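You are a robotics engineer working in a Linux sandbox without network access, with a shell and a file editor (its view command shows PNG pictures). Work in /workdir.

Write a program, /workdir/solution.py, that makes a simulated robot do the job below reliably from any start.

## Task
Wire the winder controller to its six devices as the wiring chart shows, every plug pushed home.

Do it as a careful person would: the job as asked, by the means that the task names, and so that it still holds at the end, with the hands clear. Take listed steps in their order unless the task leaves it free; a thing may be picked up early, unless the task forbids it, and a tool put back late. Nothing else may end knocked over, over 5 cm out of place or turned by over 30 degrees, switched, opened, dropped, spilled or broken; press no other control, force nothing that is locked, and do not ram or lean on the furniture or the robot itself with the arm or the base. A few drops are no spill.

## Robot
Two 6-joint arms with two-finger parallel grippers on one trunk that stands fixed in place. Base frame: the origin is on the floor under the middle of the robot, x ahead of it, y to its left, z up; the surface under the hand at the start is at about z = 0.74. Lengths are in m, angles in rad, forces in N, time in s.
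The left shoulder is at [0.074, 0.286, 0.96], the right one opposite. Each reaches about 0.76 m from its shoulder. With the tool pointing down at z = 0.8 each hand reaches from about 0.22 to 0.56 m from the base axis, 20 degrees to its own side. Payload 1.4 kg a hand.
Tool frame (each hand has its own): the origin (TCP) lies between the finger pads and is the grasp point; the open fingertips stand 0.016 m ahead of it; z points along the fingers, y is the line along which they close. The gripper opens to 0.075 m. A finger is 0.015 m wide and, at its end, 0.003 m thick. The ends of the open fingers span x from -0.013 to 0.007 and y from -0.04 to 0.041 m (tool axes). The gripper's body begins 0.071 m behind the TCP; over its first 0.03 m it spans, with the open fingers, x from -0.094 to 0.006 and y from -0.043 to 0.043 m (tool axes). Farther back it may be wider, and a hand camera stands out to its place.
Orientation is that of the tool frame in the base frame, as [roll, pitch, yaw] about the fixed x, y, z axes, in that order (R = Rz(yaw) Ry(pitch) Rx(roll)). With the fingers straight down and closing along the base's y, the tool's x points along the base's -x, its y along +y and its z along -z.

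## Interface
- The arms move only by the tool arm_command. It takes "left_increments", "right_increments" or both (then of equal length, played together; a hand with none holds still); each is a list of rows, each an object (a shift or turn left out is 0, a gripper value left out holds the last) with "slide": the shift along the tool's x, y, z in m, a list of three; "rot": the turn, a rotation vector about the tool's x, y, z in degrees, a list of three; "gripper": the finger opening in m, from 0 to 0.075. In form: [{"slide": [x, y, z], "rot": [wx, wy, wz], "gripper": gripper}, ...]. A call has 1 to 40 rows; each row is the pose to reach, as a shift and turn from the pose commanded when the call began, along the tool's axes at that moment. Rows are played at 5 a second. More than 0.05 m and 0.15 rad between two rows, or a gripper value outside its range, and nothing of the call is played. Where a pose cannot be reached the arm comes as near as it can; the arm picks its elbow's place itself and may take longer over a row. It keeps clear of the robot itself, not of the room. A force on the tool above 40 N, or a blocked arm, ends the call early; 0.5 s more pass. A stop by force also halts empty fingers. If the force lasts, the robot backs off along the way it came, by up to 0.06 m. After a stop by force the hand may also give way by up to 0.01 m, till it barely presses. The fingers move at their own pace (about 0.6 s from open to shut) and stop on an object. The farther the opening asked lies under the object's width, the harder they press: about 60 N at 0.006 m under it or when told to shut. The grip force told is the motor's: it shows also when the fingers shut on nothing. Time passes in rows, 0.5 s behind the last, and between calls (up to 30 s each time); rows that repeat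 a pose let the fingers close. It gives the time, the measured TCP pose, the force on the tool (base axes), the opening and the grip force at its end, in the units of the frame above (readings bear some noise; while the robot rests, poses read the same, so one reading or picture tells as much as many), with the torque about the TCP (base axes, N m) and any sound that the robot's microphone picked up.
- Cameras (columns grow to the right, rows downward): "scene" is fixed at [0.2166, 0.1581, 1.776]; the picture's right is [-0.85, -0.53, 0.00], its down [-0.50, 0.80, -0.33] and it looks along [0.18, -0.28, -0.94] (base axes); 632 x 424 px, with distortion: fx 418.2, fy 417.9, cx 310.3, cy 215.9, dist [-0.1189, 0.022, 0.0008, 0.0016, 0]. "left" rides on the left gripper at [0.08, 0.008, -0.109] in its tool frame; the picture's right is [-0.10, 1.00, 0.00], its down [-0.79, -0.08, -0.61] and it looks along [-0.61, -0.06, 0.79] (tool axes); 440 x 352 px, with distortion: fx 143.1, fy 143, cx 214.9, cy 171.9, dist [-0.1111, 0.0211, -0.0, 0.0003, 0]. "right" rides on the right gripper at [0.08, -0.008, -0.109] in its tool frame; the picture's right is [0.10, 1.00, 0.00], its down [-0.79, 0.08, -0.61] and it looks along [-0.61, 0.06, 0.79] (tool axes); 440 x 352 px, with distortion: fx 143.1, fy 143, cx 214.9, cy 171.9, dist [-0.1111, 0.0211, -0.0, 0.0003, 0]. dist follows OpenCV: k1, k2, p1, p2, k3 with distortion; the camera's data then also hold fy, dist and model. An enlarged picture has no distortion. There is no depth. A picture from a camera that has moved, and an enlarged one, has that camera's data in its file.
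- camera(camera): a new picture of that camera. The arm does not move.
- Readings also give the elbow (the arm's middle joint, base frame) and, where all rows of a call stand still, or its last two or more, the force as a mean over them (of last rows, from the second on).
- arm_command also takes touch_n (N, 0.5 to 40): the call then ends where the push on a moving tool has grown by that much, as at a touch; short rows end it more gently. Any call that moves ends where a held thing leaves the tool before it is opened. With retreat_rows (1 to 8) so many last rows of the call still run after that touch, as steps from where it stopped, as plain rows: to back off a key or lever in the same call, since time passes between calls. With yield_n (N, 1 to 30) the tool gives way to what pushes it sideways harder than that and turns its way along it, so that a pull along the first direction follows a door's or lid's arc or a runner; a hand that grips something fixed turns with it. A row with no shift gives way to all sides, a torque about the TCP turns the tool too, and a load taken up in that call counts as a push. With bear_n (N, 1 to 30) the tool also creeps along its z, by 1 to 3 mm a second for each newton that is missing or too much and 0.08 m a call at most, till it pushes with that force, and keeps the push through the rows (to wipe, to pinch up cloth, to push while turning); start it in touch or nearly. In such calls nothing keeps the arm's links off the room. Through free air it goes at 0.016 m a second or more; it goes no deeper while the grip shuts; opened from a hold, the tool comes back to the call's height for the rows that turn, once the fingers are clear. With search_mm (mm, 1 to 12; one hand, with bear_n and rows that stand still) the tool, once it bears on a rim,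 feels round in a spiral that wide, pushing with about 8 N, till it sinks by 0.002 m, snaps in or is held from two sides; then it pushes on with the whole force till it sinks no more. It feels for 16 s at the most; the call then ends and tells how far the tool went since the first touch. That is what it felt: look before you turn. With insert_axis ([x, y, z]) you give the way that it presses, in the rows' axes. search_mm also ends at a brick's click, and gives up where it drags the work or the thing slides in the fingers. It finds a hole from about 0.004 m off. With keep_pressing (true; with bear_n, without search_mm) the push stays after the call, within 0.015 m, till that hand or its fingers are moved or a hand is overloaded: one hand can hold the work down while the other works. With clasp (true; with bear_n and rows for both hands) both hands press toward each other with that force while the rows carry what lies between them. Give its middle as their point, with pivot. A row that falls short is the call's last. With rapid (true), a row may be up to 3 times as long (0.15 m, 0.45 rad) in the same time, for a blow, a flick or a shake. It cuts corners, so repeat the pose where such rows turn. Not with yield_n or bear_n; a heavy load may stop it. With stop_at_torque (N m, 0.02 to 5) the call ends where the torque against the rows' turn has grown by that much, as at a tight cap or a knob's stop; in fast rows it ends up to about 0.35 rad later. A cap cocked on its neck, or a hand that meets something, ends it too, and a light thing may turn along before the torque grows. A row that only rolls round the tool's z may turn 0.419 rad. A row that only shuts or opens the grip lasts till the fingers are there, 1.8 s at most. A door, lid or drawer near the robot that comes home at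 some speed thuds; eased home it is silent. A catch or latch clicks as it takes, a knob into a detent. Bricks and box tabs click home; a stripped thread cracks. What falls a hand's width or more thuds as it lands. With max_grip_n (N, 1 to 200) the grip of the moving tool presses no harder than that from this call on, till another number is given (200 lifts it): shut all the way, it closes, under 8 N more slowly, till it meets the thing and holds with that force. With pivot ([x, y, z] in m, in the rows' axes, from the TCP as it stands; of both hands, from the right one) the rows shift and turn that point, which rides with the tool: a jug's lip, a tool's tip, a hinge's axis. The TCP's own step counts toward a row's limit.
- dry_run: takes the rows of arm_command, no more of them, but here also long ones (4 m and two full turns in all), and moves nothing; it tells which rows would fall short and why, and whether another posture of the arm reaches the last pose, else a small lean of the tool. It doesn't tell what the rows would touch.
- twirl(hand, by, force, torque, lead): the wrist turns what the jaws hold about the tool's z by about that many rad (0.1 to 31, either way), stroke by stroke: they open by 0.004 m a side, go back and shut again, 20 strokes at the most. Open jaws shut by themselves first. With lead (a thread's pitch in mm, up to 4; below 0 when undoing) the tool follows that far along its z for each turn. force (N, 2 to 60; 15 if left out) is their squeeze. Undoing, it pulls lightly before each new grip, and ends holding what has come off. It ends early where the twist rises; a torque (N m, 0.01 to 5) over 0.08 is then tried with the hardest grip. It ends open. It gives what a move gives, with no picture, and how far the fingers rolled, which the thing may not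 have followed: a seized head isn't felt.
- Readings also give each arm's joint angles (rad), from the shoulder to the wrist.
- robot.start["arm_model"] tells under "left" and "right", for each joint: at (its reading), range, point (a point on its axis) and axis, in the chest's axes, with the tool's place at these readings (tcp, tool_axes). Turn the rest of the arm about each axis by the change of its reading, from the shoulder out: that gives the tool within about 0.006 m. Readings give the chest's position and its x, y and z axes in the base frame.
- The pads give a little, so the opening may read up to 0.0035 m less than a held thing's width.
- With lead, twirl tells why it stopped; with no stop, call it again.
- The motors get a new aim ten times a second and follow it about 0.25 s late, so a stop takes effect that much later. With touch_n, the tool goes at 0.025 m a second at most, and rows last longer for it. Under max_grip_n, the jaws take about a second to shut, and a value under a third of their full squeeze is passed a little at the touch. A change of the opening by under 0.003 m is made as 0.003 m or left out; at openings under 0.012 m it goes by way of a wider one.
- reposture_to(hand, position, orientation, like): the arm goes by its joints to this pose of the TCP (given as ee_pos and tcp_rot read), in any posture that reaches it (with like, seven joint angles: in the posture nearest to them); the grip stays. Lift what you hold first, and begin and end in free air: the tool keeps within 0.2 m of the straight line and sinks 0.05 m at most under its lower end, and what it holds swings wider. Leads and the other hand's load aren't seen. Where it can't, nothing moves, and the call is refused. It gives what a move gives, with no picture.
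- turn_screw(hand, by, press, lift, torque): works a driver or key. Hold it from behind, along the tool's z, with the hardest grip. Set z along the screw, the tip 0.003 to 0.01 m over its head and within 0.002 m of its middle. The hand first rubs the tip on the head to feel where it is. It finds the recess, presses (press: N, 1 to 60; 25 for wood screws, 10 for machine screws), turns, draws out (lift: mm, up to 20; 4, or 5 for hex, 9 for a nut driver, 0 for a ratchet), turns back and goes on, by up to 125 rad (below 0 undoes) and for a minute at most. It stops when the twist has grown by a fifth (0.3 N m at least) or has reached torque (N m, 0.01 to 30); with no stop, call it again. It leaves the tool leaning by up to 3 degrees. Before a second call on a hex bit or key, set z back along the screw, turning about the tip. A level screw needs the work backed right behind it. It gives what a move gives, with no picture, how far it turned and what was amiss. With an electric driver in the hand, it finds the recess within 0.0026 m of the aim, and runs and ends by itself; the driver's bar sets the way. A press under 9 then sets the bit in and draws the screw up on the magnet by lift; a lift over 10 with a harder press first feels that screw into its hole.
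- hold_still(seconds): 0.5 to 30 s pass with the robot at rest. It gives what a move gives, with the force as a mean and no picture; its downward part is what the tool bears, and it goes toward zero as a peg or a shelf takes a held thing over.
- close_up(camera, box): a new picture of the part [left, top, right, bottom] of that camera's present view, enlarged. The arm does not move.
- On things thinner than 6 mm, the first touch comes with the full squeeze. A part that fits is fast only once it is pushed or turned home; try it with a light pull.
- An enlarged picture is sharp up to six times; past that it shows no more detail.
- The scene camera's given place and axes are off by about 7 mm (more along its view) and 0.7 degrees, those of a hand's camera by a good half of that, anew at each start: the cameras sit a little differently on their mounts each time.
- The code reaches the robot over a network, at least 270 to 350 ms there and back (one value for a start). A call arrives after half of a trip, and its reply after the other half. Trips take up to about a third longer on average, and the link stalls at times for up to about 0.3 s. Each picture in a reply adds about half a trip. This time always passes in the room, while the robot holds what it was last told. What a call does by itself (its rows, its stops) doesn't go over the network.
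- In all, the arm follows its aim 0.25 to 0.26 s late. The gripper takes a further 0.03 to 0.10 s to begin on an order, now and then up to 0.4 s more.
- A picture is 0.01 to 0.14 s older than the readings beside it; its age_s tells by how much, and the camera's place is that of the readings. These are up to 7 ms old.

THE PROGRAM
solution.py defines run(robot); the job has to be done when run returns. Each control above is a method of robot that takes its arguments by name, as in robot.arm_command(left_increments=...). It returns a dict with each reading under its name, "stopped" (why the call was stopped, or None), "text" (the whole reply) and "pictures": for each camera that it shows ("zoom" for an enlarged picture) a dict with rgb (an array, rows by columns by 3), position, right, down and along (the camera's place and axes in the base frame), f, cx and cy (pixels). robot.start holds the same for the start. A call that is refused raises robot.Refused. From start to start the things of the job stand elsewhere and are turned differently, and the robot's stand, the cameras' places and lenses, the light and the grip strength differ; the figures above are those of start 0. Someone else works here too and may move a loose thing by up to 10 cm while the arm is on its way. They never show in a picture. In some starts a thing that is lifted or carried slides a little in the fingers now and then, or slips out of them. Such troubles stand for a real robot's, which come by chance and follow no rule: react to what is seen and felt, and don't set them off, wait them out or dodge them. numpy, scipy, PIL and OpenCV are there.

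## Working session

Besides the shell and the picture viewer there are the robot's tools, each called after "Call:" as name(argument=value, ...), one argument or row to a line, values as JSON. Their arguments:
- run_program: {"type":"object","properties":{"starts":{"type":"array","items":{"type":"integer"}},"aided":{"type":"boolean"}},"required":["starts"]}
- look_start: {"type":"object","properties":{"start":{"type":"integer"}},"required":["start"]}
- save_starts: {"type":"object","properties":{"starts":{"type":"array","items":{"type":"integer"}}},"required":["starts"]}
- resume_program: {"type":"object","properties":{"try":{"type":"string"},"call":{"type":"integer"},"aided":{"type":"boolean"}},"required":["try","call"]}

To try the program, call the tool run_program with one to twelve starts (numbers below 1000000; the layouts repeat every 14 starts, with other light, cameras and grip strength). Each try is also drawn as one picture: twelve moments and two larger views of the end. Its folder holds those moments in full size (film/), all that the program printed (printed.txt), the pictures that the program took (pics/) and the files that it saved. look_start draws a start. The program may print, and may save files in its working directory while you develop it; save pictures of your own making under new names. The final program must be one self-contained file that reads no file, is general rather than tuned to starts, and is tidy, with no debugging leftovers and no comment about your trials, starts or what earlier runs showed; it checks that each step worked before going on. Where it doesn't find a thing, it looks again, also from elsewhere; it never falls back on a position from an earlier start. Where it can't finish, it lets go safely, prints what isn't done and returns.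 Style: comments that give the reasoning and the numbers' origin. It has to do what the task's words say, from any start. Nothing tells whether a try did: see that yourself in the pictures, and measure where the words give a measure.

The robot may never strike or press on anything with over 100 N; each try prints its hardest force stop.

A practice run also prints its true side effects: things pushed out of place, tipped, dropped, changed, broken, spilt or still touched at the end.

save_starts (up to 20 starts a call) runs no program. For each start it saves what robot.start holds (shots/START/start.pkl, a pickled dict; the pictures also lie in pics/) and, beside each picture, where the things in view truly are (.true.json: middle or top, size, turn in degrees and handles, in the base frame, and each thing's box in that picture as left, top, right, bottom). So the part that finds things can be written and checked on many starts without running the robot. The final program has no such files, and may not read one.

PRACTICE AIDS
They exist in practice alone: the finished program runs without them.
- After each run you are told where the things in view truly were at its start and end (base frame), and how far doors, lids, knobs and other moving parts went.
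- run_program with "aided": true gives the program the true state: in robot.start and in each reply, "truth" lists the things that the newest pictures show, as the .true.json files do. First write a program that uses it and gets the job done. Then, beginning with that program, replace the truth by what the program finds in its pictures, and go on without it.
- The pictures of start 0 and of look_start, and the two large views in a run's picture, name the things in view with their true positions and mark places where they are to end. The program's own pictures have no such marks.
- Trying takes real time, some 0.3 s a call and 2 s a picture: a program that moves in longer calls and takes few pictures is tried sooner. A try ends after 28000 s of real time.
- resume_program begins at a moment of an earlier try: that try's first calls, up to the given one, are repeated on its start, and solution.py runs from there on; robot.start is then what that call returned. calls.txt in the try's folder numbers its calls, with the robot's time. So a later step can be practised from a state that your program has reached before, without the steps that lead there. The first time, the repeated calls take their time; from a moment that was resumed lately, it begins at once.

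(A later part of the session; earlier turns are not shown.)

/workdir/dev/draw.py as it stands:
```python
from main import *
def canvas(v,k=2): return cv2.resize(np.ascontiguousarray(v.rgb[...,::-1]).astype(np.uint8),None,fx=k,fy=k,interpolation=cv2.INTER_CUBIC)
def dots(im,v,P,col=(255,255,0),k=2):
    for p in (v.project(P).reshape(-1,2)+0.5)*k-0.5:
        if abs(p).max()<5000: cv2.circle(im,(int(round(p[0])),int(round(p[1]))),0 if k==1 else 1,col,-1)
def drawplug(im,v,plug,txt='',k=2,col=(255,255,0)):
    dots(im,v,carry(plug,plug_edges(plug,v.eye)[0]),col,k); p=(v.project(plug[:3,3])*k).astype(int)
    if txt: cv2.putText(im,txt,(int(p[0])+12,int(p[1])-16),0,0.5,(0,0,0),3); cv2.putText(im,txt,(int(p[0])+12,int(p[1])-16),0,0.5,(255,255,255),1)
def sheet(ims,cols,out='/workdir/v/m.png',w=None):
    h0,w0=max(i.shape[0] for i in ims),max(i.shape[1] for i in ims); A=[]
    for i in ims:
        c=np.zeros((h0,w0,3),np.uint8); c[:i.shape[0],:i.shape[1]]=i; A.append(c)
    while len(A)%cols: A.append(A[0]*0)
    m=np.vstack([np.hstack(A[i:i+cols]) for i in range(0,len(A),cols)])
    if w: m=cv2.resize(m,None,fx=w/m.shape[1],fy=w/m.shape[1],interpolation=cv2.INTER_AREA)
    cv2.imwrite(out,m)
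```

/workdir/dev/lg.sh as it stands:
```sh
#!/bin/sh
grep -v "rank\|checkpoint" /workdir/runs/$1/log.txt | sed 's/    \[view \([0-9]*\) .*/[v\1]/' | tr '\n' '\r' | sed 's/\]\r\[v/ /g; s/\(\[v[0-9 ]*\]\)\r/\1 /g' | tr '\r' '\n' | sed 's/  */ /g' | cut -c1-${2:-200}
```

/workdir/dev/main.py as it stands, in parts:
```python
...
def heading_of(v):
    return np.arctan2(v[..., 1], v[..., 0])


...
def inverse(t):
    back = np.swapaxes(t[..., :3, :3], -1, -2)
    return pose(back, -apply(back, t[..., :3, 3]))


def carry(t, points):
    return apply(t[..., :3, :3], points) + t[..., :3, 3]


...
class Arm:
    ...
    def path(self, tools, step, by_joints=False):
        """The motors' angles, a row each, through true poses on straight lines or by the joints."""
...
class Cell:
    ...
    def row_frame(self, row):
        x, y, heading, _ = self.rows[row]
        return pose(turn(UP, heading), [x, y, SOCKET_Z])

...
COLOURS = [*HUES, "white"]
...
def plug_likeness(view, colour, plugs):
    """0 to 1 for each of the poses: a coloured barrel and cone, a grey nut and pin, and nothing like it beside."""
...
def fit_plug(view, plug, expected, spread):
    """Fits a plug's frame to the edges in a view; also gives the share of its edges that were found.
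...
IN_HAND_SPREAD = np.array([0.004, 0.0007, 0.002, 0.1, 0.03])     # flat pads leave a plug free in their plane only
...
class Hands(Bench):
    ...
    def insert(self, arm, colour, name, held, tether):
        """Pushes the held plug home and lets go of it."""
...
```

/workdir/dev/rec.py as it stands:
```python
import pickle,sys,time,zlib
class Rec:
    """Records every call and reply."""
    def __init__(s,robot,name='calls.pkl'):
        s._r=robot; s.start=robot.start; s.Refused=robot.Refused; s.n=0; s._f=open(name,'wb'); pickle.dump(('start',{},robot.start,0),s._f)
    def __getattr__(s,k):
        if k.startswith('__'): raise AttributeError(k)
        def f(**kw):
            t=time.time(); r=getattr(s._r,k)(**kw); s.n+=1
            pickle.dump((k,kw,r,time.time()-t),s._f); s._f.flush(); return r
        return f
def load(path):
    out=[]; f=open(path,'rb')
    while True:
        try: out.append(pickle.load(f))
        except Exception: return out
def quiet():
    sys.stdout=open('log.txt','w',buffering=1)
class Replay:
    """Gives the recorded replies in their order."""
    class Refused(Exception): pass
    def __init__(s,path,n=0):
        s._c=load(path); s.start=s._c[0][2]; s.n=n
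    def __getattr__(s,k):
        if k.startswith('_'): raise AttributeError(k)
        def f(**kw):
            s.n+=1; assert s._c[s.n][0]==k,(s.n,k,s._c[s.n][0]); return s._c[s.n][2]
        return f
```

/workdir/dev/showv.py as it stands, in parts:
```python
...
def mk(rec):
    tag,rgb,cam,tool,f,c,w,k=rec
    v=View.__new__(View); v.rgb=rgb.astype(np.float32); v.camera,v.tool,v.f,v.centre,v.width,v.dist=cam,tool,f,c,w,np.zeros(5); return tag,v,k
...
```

```bash
cd /workdir; cat solution.py; cat runs/027_start24/log.txt | cut -c1-220; sh dev/lg.sh 024_start24 200 | awk '!/^ (plug|in hand|socket|before|other)/' | head -70; grep -h "in hand" runs/02[0-4]*/log.txt | awk '{print $(NF-1)}' | sort | uniq -c | tr '\n' ' '; echo; grep -h "  socket" runs/02[0-4]*/log.txt | awk '{print $(NF-2)}' | sort | uniq -c | tr '\n' ' '
```

```text
import sys
sys.path.insert(0,'/workdir/dev')
from devrun import *
def run(robot):
    robot=rec.Rec(robot); rec.quiet()
    J=fresh(ck.load('/workdir/runs/024_start24/s0.ck',robot)); robot.n=28
    arm=J.left
    plug=J.lying['blue'][0] if J.lying['blue'] else frame(np.array([0.5868,0.23,LYING_Z]),level(rad(98)))
    J.lying['blue']=[plug]
    g=[g for g in GRASPS if g.flipped and abs(g.tilt-rad(29))<0.01 and g.roll==0 and g.swing==0][0]
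    held=J.take_plug(arm,'blue',plug,g); arm.play(); t0=arm.end
    def st(tag): print(tag,np.round(arm.tool[:3,3],3),arm.force,arm.width,arm.heard,arm.hitch,arm.reply['time'])
    st('up')
    for d in ([0.04,0,-0.01],[0.08,-0.01,-0.01],[0.11,-0.01,-0.01],[0.13,-0.01,-0.01],[0.15,-0.01,-0.01],[0.15,0.02,-0.01]):
        t,c=eased(arm,shifted(t0,d),None); print('aim',np.round(t[:3,3],3),c)
        if c>50: continue
        arm.follow([t],step=0.015); ok=arm.play(); st('')
        if not ok: break
    DEBUG(arm.look(J.before_controller(-0.07,0.18),1.5),'peeled')
    v=View(robot.close_up(camera='scene',box=[200,50,400,184])['pictures']['zoom']); DEBUG(v,'scene')
    for d in ([0.08,-0.01,0.1],[0.05,-0.01,0.2],[0.0,-0.01,0.3]):
        t,c=eased(arm,shifted(t0,d),None); print('aim',np.round(t[:3,3],3),c)
        if c>50: continue
        arm.follow([t],step=0.025); ok=arm.play(); st('')
        if not ok: break
    v=View(robot.close_up(camera='scene',box=[200,50,400,184])['pictures']['zoom']); DEBUG(v,'scene')
  plug [583.4 231.1 748.8] moved [-3.  -4.   2.5]
  down [-6.  -0.4 -0.9] short -4.9 width 15.0 
up [0.57  0.223 0.787] [-0.7 -1.5 -4.5] 0.015  None 58.1
aim [0.61  0.223 0.777] 0.25
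 [0.602 0.223 0.77 ] [11.   0.7 -2.2] 0.015  None 59.5
aim [0.65  0.213 0.777] 0.25
 [0.636 0.212 0.768] [-11.4   0.8  -0.5] 0.015  None 61.1
aim [0.68  0.213 0.777] 0.5
 [0.657 0.202 0.761] [ 7.5 -1.5 -2.2] 0.015  None 62.6
aim [0.7   0.213 0.777] 0.5
 [0.671 0.197 0.76 ] [-8.  -1.3  0.7] 0.015  None 64.2
aim [0.72  0.213 0.777] 0.75
 [0.691 0.189 0.759] [-8.7 -1.8  4.1] 0.0147  None 65.8
aim [0.72  0.243 0.777] 0.75
 [0.69  0.195 0.759] [-14.9  -5.5   2.4] 0.0147  None 67.6
aim [0.65  0.213 0.887] 0.5
 [0.621 0.201 0.846] [ 5.7 -6.9 -8.3] 0.0147  None 70.7
aim [0.62  0.213 0.987] 0.5
 [0.621 0.235 1.016] [-3.2 -0.3  1.8] 0.0147  None 72.8
aim [0.57  0.213 1.087] 0.5
 [0.569 0.223 1.079] [-2.2  0.9 -2.5] 0.0147  None 74.6
survey: misfit 0.47 {'controller': [0.517, -0.105, -0.007, -0.005], 'right': [0.371, -0.446, -1.586, -0.005], 'left': [0.373, 0.238, 1.57, -0.003]}
[v0] chart ['yellow', 'orange', 'purple', 'white', 'blue', 'red'] [0.68 0.88 0.69 0.72 0.88 0.82] 1.0
[v1 2] Connection white right cost 1.5 [35. 0. 0.] False ('right', 0) [0.374 0.089] 90 spot [ 0.3732 -0.0035 0.7483] t 53.2
 down [-0.1 1. 0.8] short -2.9 width 15.2 
 drive 24: tip [12.2 -0.1 -0.3] rot [ 0.1 0.1 -0.5] F [ 0.2 -5.5 -2.5] snap 
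[v5 6] Connection white right cost 0.3 [35. 0. 0.] False ('controller', 3) [ 0.392 -0.031] 44 spot None t 98.0
 down [0.9 0.5 0.8] short -0.2 width 15.0 
 drive 24: tip [12.4 0.1 0.2] rot [1. 0.4 0.1] F [ 0.8 0.8 -0.6] snap 
[v9 10] Connection red right cost 0.4 [35. 0. 0.] False ('right', 2) [0.261 0.14 ] 87 spot [ 0.3582 -0.0034 0.7483] t 125.9
 down [-0.1 0.4 0.1] short -1.3 width 15.0 
 drive 24: tip [12.9 0.4 -0.1] rot [-0.1 0.3 -1. ] F [ 0.5 -4.6 0.2] snap 
[v13 14] Connection red right cost 0.2 [35. 0. 0.] False ('controller', 5) [ 0.392 -0.073] 3 spot None t 163.9
 down [-1.8 -1. -0. ] short -3.4 width 14.7 
 drive 24: tip [9.5 0.3 1.2] rot [-0. 0.2 0. ] F [-3.7 -0.1 1.6] 
 drive 29: tip [12.4 -0. 0.7] rot [ 0.2 0.2 -0. ] F [-4.1 -0.6 1. ] snap 
[v17 18] Connection orange right cost 4.6 [35. 0. 0.] False ('left', 0) [0.313 0.125] 90 spot [ 0.4467 -0.204 0.7483] t 196.6
 down [-0.1 0.2 -0.6] short -2.8 width 15.0 
 drive 24: tip [12.2 0.4 0.9] rot [ 0.3 -0.7 0.5] F [ 7.7 -5. -0.7] snap 
[v21 22] Connection orange right cost 2.8 [35. 8. 0.] False ('controller', 1) [ 0.47 -0.184] -29 spot None t 236.1
 down [-1.1 -0.5 -2.7] short -3.7 width 15.0 
 drive 24: tip [12.2 0.7 -0.2] rot [0.9 0.1 0.1] F [-0.2 -1.3 -1.9] snap 
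[v25 26] Connection purple right cost 7.1 [35. 0. 0.] False ('left', 1) [0.431 0.082] 83 spot [ 0.4467 -0.204 0.7483] t 264.0
 down [-2.1 0.5 0.5] short -3.4 width 15.2 
 drive 24: tip [11. 1.1 0.8] rot [-0.3 0.1 0.5] F [-2. -0.5 0.5] 
 drive 29: tip [12.5 1.5 0.5] rot [ 0.5 -0.4 0.4] F [-6.4 3. -0.2] snap 
[v29 30] Connection purple right cost 3.0 [35. -8. 0.] False ('controller', 2) [ 0.45 -0.085] 25 spot None t 307.3
 down [-0.2 0. -0.4] short -3.0 width 15.0 
 drive 24: tip [10.8 0.5 0.4] rot [0.8 0.7 0.1] F [-0.6 -1. -2.3] snap 
[v33 34] Connection yellow right cost 12.5 [35. -8. 0.] False ('left', 2) [ 0.328 -0.418] -88 spot [ 0.2973 -0.123 0.7483] t 334.7
 down [ 0.4 -0. -0.3] short -1.2 width 14.7 
 drive 24: tip [12.1 1.8 -0.4] rot [ 0. -0.4 0.5] F [-10.6 5.5 -2.9] snap 
[v37 38] Connection yellow left cost 7.2 [35. 0. 24.] False ('controller', 0) [ 0.308 -0.126] 180 spot None t 373.8
 down [-3.2 3.4 -0.1] short -3.9 width 15.2 
 drive 24: tip [12.3 0.9 1.1] rot [ 0.3 -0.7 0.7] F [ 4.1 -5.9 -2.5] snap 
[v41 42] Relaying blue left cost 0.1 [29. 0. 0.] True [0.5868 0.23 ] True 0.466 landing [ 0.3556 -0.3634] [-0. -1.] t 437.2
 down [-0.5 0.2 -0.6] short -6.5 width 15.0 
Trouble: the left hand was stopped on its way: stopped in row 9 (left hand): the force on the tool passed its limit at 40 N (the readings are from after the stop); the commanded pose is now the measur
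[v44 45] Relaying blue left cost 0.1 [22. 0. 0.] True [0.5658 0.2256] True 0.466 landing [ 0.3556 -0.3634] [-0. -1.] t 488.0
 down [-2.2 -2.4 -3.9] short -3.3 width 15.0 
Trouble: the left hand was stopped on its way: stopped in row 9 (left hand): the force on the tool passed its limit at 40 N (the readings are from after the stop); the commanded pose is now the measur
[v47 48] Relaying blue left cost 0.8 [22. 8. 0.] True [0.551 0.2208] True 0.466 landing [ 0.3556 -0.3634] [-0. -1.] t 539.1
 down [-3.8 0.2 -3.5] short -3.2 width 15.0 
Trouble: the left hand was stopped on its way: stopped in row 8 (left hand): the force on the tool passed its limit at 40 N (the readings are from after the stop); the commanded pose is now the measur
[v50 51] Relaying blue left cost 0.9 [15. 8. 0.] True [0.5422 0.2163] True 0.466 landing [ 0.3556 -0.3634] [-0. -1.] t 590.7
 down [-0. 0.6 -2.5] short -0.3 width 15.0 
Trouble: the left hand was stopped on its way: stopped in row 9 (left hand): the force on the tool passed its limit at 40 N (the readings are from after the stop); the commanded pose is now the measur
[v53 54] Relaying blue left cost 0.8 [15. -8. 0.] True [0.5376 0.2129] True 0.466 landing [ 0.3556 -0.3634] [-0. -1.] t 641.1
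 down [-1.9 -1.2 -3.9] short 0.1 width 14.7 
Trouble: the left hand was stopped on its way: stopped in row 8 (left hand): the force on the tool passed its limit at 41 N (the readings are from after the stop); the commanded pose is now the measur
[v56 57] Relaying blue left cost 0.1 [5. 0. 0.] True [0.5226 0.2134] True 0.466 landing [ 0.3556 -0.3634] [-0. -1.] t 690.9
 down [-0.6 0.4 -1.7] short -2.8 width 14.7 
Trouble: the left hand was stopped on its way: stopped in row 8 (left hand): the force on the tool passed its limit at 40 N (the readings are from after the stop); the commanded pose is now the measur
[v59 60] Relaying blue left cost 0.5 [5. 0. 0.] True [0.5142 0.2083] True 0.466 landing [ 0.3556 -0.3634] [-0. -1.] t 739.9
Trouble: the blue plug is no longer where it was seen
[v62 63] Relaying blue left cost 10.7 [ 5. 15. 0.] True [0.5175 0.2115] True 0.466 landing [ 0.3556 -0.3634] [-0. -1.] t 779.7
Trouble: the blue plug is no longer where it was seen
[v65 66] Relaying blue left cost 17.8 [22. 8. 0.] True [0.5135 0.2089] True 0.466 landing [ 0.3556 -0.3634] [-0. -1.] t 820.3
Trouble: the blue plug is no longer where it was seen
[v68 69] Relaying blue left cost 29.8 [ 15. -15. 12.] True [0.5191 0.2031] True 0.466 landing [ 0.3556 -0.3634] [-0. -1.] t 860.7
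 down [ 0.2 0.5 -3.1] short -2.5 width 14.7 
Trouble: the left hand was stopped on its way: stopped in row 8 (left hand): the force on the tool passed its limit at 40 N (the readings are from after the stop); the commanded pose is now the measur
[v71 72] Relaying blue left cost 19.5 [22. 0. 12.] True [0.5096 0.1896] True 0.466 landing [ 0.3556 -0.3634] [-0. -1.] t 909.6
Trouble: the blue plug is no longer where it was seen
[v74 75] Trouble: no lead can be taken as it lies
[v76 77] Trouble: no lead can be taken as it lies
[v78 79] Trouble: no lead can be taken as it lies
[v80 81] Trouble: no lead can be taken as it lies
[v82 83] Trouble: no lead can be taken as it lies
[v84 85] Trouble: no lead can be taken as it lies
[v86 87] Trouble: no lead can be taken as it lies
      1 0.24       1 0.46       1 0.51       1 0.65       1 0.67       1 0.68       1 0.71       2 0.74       1 0.75       1 0.76       2 0.77       4 0.78       4 0.79       5 0.80       6 0.81       3 0.82       5 0.83       2 0.84       5 0.85       7 0.86       3 0.87       8 0.88       6 0.89       5 0.90       5 0.91       5 0.92       5 0.93       5 0.94       4 0.95       5 0.96       7 0.97       4 0.98       3 0.99 
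      2 0.00       1 0.3       1 0.36       1 0.37       1 0.39       2 0.71       1 0.72       1 0.76       1 0.78       1 0.81       2 0.83       2 0.86       1 0.87       1 0.89       6 0.90       7 0.91       6 0.92       7 0.93       7 0.94       1 0.95       2 0.96      14 0.97      36 0.98      11 0.99       1 4.       1 [-6.6       1 [11.9       1 [8. 
```

```bash
cd /workdir; python dev/showv.py runs/024_start24/views.pkl 3 top 0:2; cp v/m.png v/m2.png; python - <<'E'
import sys; sys.path.insert(0,'/workdir/dev')
from devrun import *
for c in ('s1','s10','s11'):
    J=ck.load(f'/workdir/runs/024_start24/{c}.ck',None)
    print(c,J.cell.rows['controller'],[ (p[:3,3],round(math.degrees(heading_of(p[:3,0])))) for p in J.lying['blue']]); P=carry(inverse(J.cell.row_frame('controller')),J.cords['blue']); print(len(P),P[::8,:2].T)
E
grep -n "rank" runs/024_start24/log.txt | head -8; ls runs/027_start24/pics runs/027_start24/film
```

```text
s1 [ 0.5175 -0.1046 -0.0072 -0.0055] [(array([0.5878, 0.2281, 0.7477]), 96)]
23 [[0.0613 0.0681 0.065 ]
 [0.3162 0.25   0.3398]]
s10 [ 0.5175 -0.1046 -0.0072 -0.0055] [(array([0.5878, 0.2281, 0.7477]), 96)]
5 [[0.0619]
 [0.3224]]
s11 [ 0.5175 -0.1046 -0.0072 -0.0055] []
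16 [[0.0626 0.0643]
 [0.3165 0.3252]]
7:    red rank 3.1 outlook 33.2 2.0 right ('right', 2) [0.262 0.135]
8:    orange rank 4.0 outlook 33.6 3.8 right ('left', 0) [ 0.309 -0.347]
9:    yellow rank 5.5 outlook 33.9 8.8 right ('left', 2) [ 0.327 -0.421]
10:    blue rank 10.0 outlook 30.6 None
11:    purple rank 3.5 outlook 32.6 6.2 right ('left', 1) [ 0.397 -0.388]
12:    white rank 2.4 outlook 32.6 1.5 right ('right', 0) [0.374 0.089]
23:    red rank 2.7 outlook 33.1 1.1 right ('right', 2) [0.262 0.14 ]
24:    orange rank 3.8 outlook 33.8 2.6 right ('left', 0) [0.314 0.125]
runs/027_start24/film:
00_47s.png
01_47s.png
02_52s.png
03_52s.png
04_58s.png
05_58s.png
06_64s.png
07_64s.png
08_71s.png
09_71s.png
10_75s.png
11_75s.png

runs/027_start24/pics:
037_zoom.json
037_zoom.png
039_zoom.json
039_zoom.png
052_zoom.json
052_zoom.png
053_zoom.json
053_zoom.png
058_zoom.json
058_zoom.png
```

```bash
cd /workdir; grep -B3 -A4 -E "in hand.* 0\.[2-6][0-9] 0" runs/02[0-4]*/log.txt | grep -v "rank\|view\|checkp" | cut -c1-190; cat > dev/t55.py <<'E'
from devrun import *
import showv
for run in ('024_start17','024_start24','023_start15','023_start18'):
    V=rec.load(f'/workdir/runs/{run}/views.pkl'); out=[]
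    for i,r in enumerate(V):
        if r[0]=='near':
            tag,v,k=showv.mk(r); L={c:float(plug_likeness(v,c,k['plug'][None])[0]) for c in COLOURS}; c=max(L,key=L.get)
            out.append(f"{i}:{c[:2]} {L[c]:.2f}/{fit_plug(v,k['plug'],k['plug'],IN_HAND_SPREAD)[1]:.2f}")
    print(run,*out)
E
cd dev; python t55.py
```

```text
runs/020_start0/log.txt-Connection white right cost -1.9 [35.  0.  0.] False ('controller', 3) [0.466 0.039] 92 spot None t 498.6
runs/020_start0/log.txt-  plug [463.4  38.  749.8] moved [-2.5 -1.3  2.1]
runs/020_start0/log.txt-  down [3.6 2.1 2.7] short 0.5 width 14.9
runs/020_start0/log.txt:  in hand [-0.1  0.  -0.5] [-0.  -1.7 -0.5] 0.46 0.0149
runs/020_start0/log.txt-  socket [-0.  -1.2  2.2] 0.98 depth -8.3
runs/020_start0/log.txt-  press 8: lag 0.056 tip [11.2 -1.3  4.3] rot [-0.7 -0.8 -0.3] F [-12.3  -2.8  -0.9] M [-0.04 -0.01 -0.02]  
runs/020_start0/log.txt-  press 21: lag 0.143 tip [19.9 -4.3  6.5] rot [ 0.2 -1.4 -1. ] F [-19.7  -3.2  -1.7] M [0.21 0.01 0.03] snap 
--
runs/020_start5/log.txt-  in hand [-7.1  0.7 -4.1] [0.  7.7 0.8] 0.82 0.0157
runs/020_start5/log.txt-  socket [ 0.   0.8 -0.6] 0.83 depth -6.3
runs/020_start5/log.txt-  press 8: lag 0.043 tip [ 4.2 -4.3 -0.4] rot [-1.   0.4  0.9] F [-12.    3.6   0.8] M [ 0.   -0.17 -0.05]  
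runs/020_start5/log.txt:  in hand [-0.7  0.4  0.4] [-0.  -0.1  1.6] 0.67 0.0157
runs/020_start5/log.txt-  socket [0.  0.4 0. ] 0.71 depth -5.6
runs/020_start5/log.txt-  press 8: lag 0.042 tip [ 3.6 -0.8 -1. ] rot [-0.4 -0.3  0.8] F [-12.3   2.2  -1.3] M [ 0.03 -0.12 -0.03]  
runs/020_start5/log.txt-  in hand [10.7 -0.1 -7.4] [ 0.1 10.6  1. ] 0.71 0.0157
runs/020_start5/log.txt-  socket [ 0.  -1.2  0. ] 0.36 depth 5.4
--
runs/023_start15/log.txt-  plug [ 472.9 -252.2  749.6] moved [ 0.4 -3.2  2.3]
runs/023_start15/log.txt-  down [ 0.3 -1.6  0.8] short -0.2 width 14.6 
runs/023_start15/log.txt-  other fit 0.85
runs/023_start15/log.txt:  in hand [-3.6  0.1  1.5] [ -0.1 -30.5   0.2] 0.51 0.0144
runs/023_start15/log.txt-  socket [ 0.  -0.2  1.2] 0.97 depth -14.7
runs/023_start15/log.txt-Trouble: the blue plug cannot be pushed home as it is held
--
runs/023_start18/log.txt-  plug [357.   10.6 749.3] moved [-1.4  0.7  0.9]
runs/023_start18/log.txt-  down [1.2 0.1 3.6] short -2.2 width 14.3 
runs/023_start18/log.txt-  other fit 0.94
runs/023_start18/log.txt:  in hand [ 2.5  0.1 -3.9] [ 0.   0.4 -0.3] 0.65 0.0143
runs/023_start18/log.txt-  socket [0.  0.  1.4] 0.97 depth -5.8
runs/023_start18/log.txt-  before: tip [-3.9 -0.6 -4.7] rot [-0.2  0.4  0.2] F [-4.7 -1.   0.6]  
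runs/023_start18/log.txt-  drive 24: tip [12.   0.2  2.2] rot [ 0.8  0.4 -0. ] F [-5.1 -2.4 -0.6]  
--
runs/023_start18/log.txt-  pull 2: tip [-0.3  0.1  9.2] rot [-1.1 -3.  -0.5] F [-1.9 -2.3 -1.1]  
runs/023_start18/log.txt-  pull 6: tip [-27.7  -0.    4.5] rot [-1.3  1.  -1.6] F [2.6 6.7 0.6]  
runs/023_start18/log.txt-  other fit 0.61
runs/023_start18/log.txt:  in hand [-0.4 -0.8  0.8] [-0.  -1.1 -1.9] 0.68 0.0146
runs/023_start18/log.txt-  socket [0. 0. 0.] 0.00 depth 1.9
runs/023_start18/log.txt-  in hand [-0.1  0.7 -0.7] [-0.   2.1  1.7] 0.88 0.0146
runs/023_start18/log.txt-  socket [ 0.  -0.8  0.4] 0.86 depth -5.2
runs/023_start18/log.txt-  before: tip [-1.2 -0.6 -3.4] rot [0.1 0.2 0.1] F [ -4.  -10.1  -1.8]  
--
runs/024_start17/log.txt-  plug [530.1 288.4 746.6] moved [-1.5  4.3 -0.4]
runs/024_start17/log.txt-  down [-2.7 -3.4 -1.3] short -2.6 width 14.6 
runs/024_start17/log.txt-  other fit 0.51
runs/024_start17/log.txt:  in hand [ 1.4  0.3 -0.6] [ 0.  -2.5  0.5] 0.24 0.0142
runs/024_start17/log.txt-  socket [0.  0.6 2.2] 0.37 depth -7.1
runs/024_start17/log.txt-  before: tip [-3.9  0.4 -3.2] rot [ 0.3  0.1 -0. ] F [-7.2  7.7  0.2]  
runs/024_start17/log.txt-  drive 24: tip [15.9 10.7  2.5] rot [ 1.5 -1.   1.2] F [ 1.1 -2.5 -0.1]  
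runs/024_start17/log.txt-  drive 29: tip [18.2  9.8  2.6] rot [ 1.5 -0.7  1.4] F [-9.7 10.6  0.9]  
024_start17 4:wh 0.13/0.96 8:wh 0.03/0.97 12:or 0.26/0.93 16:or 0.26/0.95 20:pu 0.07/0.83 21:pu 0.16/0.74 22:pu 0.11/0.80 23:pu 0.11/0.88 27:ye 0.28/0.97 31:ye 0.33/0.99 35:bl 0.05/0.31 42:bl 0.06/0.90 46:re 0.31/0.89 53:re 0.28/0.88 57:pu 0.28/0.90 58:pu 0.28/0.93
024_start24 4:wh 0.15/0.92 8:wh 0.04/0.95 12:re 0.33/0.83 16:re 0.25/0.83 20:or 0.31/0.95 24:or 0.35/0.92 28:pu 0.31/0.83 32:pu 0.36/0.84 36:ye 0.21/0.91 40:ye 0.62/0.94
023_start15 12:wh 0.17/0.94 16:wh 0.01/0.98 20:bl 0.43/0.85 24:re 0.33/0.88 28:re 0.29/0.94 32:ye 0.28/0.85 41:ye 0.33/0.97 45:pu 0.31/0.87 49:pu 0.36/0.88 53:or 0.35/0.91 58:or 0.04/0.87 59:or 0.31/0.83 63:bl 0.28/0.90 70:bl 0.33/0.85
023_start18 11:wh 0.09/0.94 12:wh 0.21/0.91 16:wh 0.14/0.95 25:re 0.26/0.79 29:re 0.20/0.86 33:or 0.33/0.91 37:or 0.34/0.91 44:bl 0.31/0.93 48:bl 0.31/0.92 52:pu 0.20/0.81 59:pu 0.15/0.88 63:ye 0.28/0.94 67:ye 0.46/0.96 68:ye 0.26/0.68 69:ye 0.46/0.91
```

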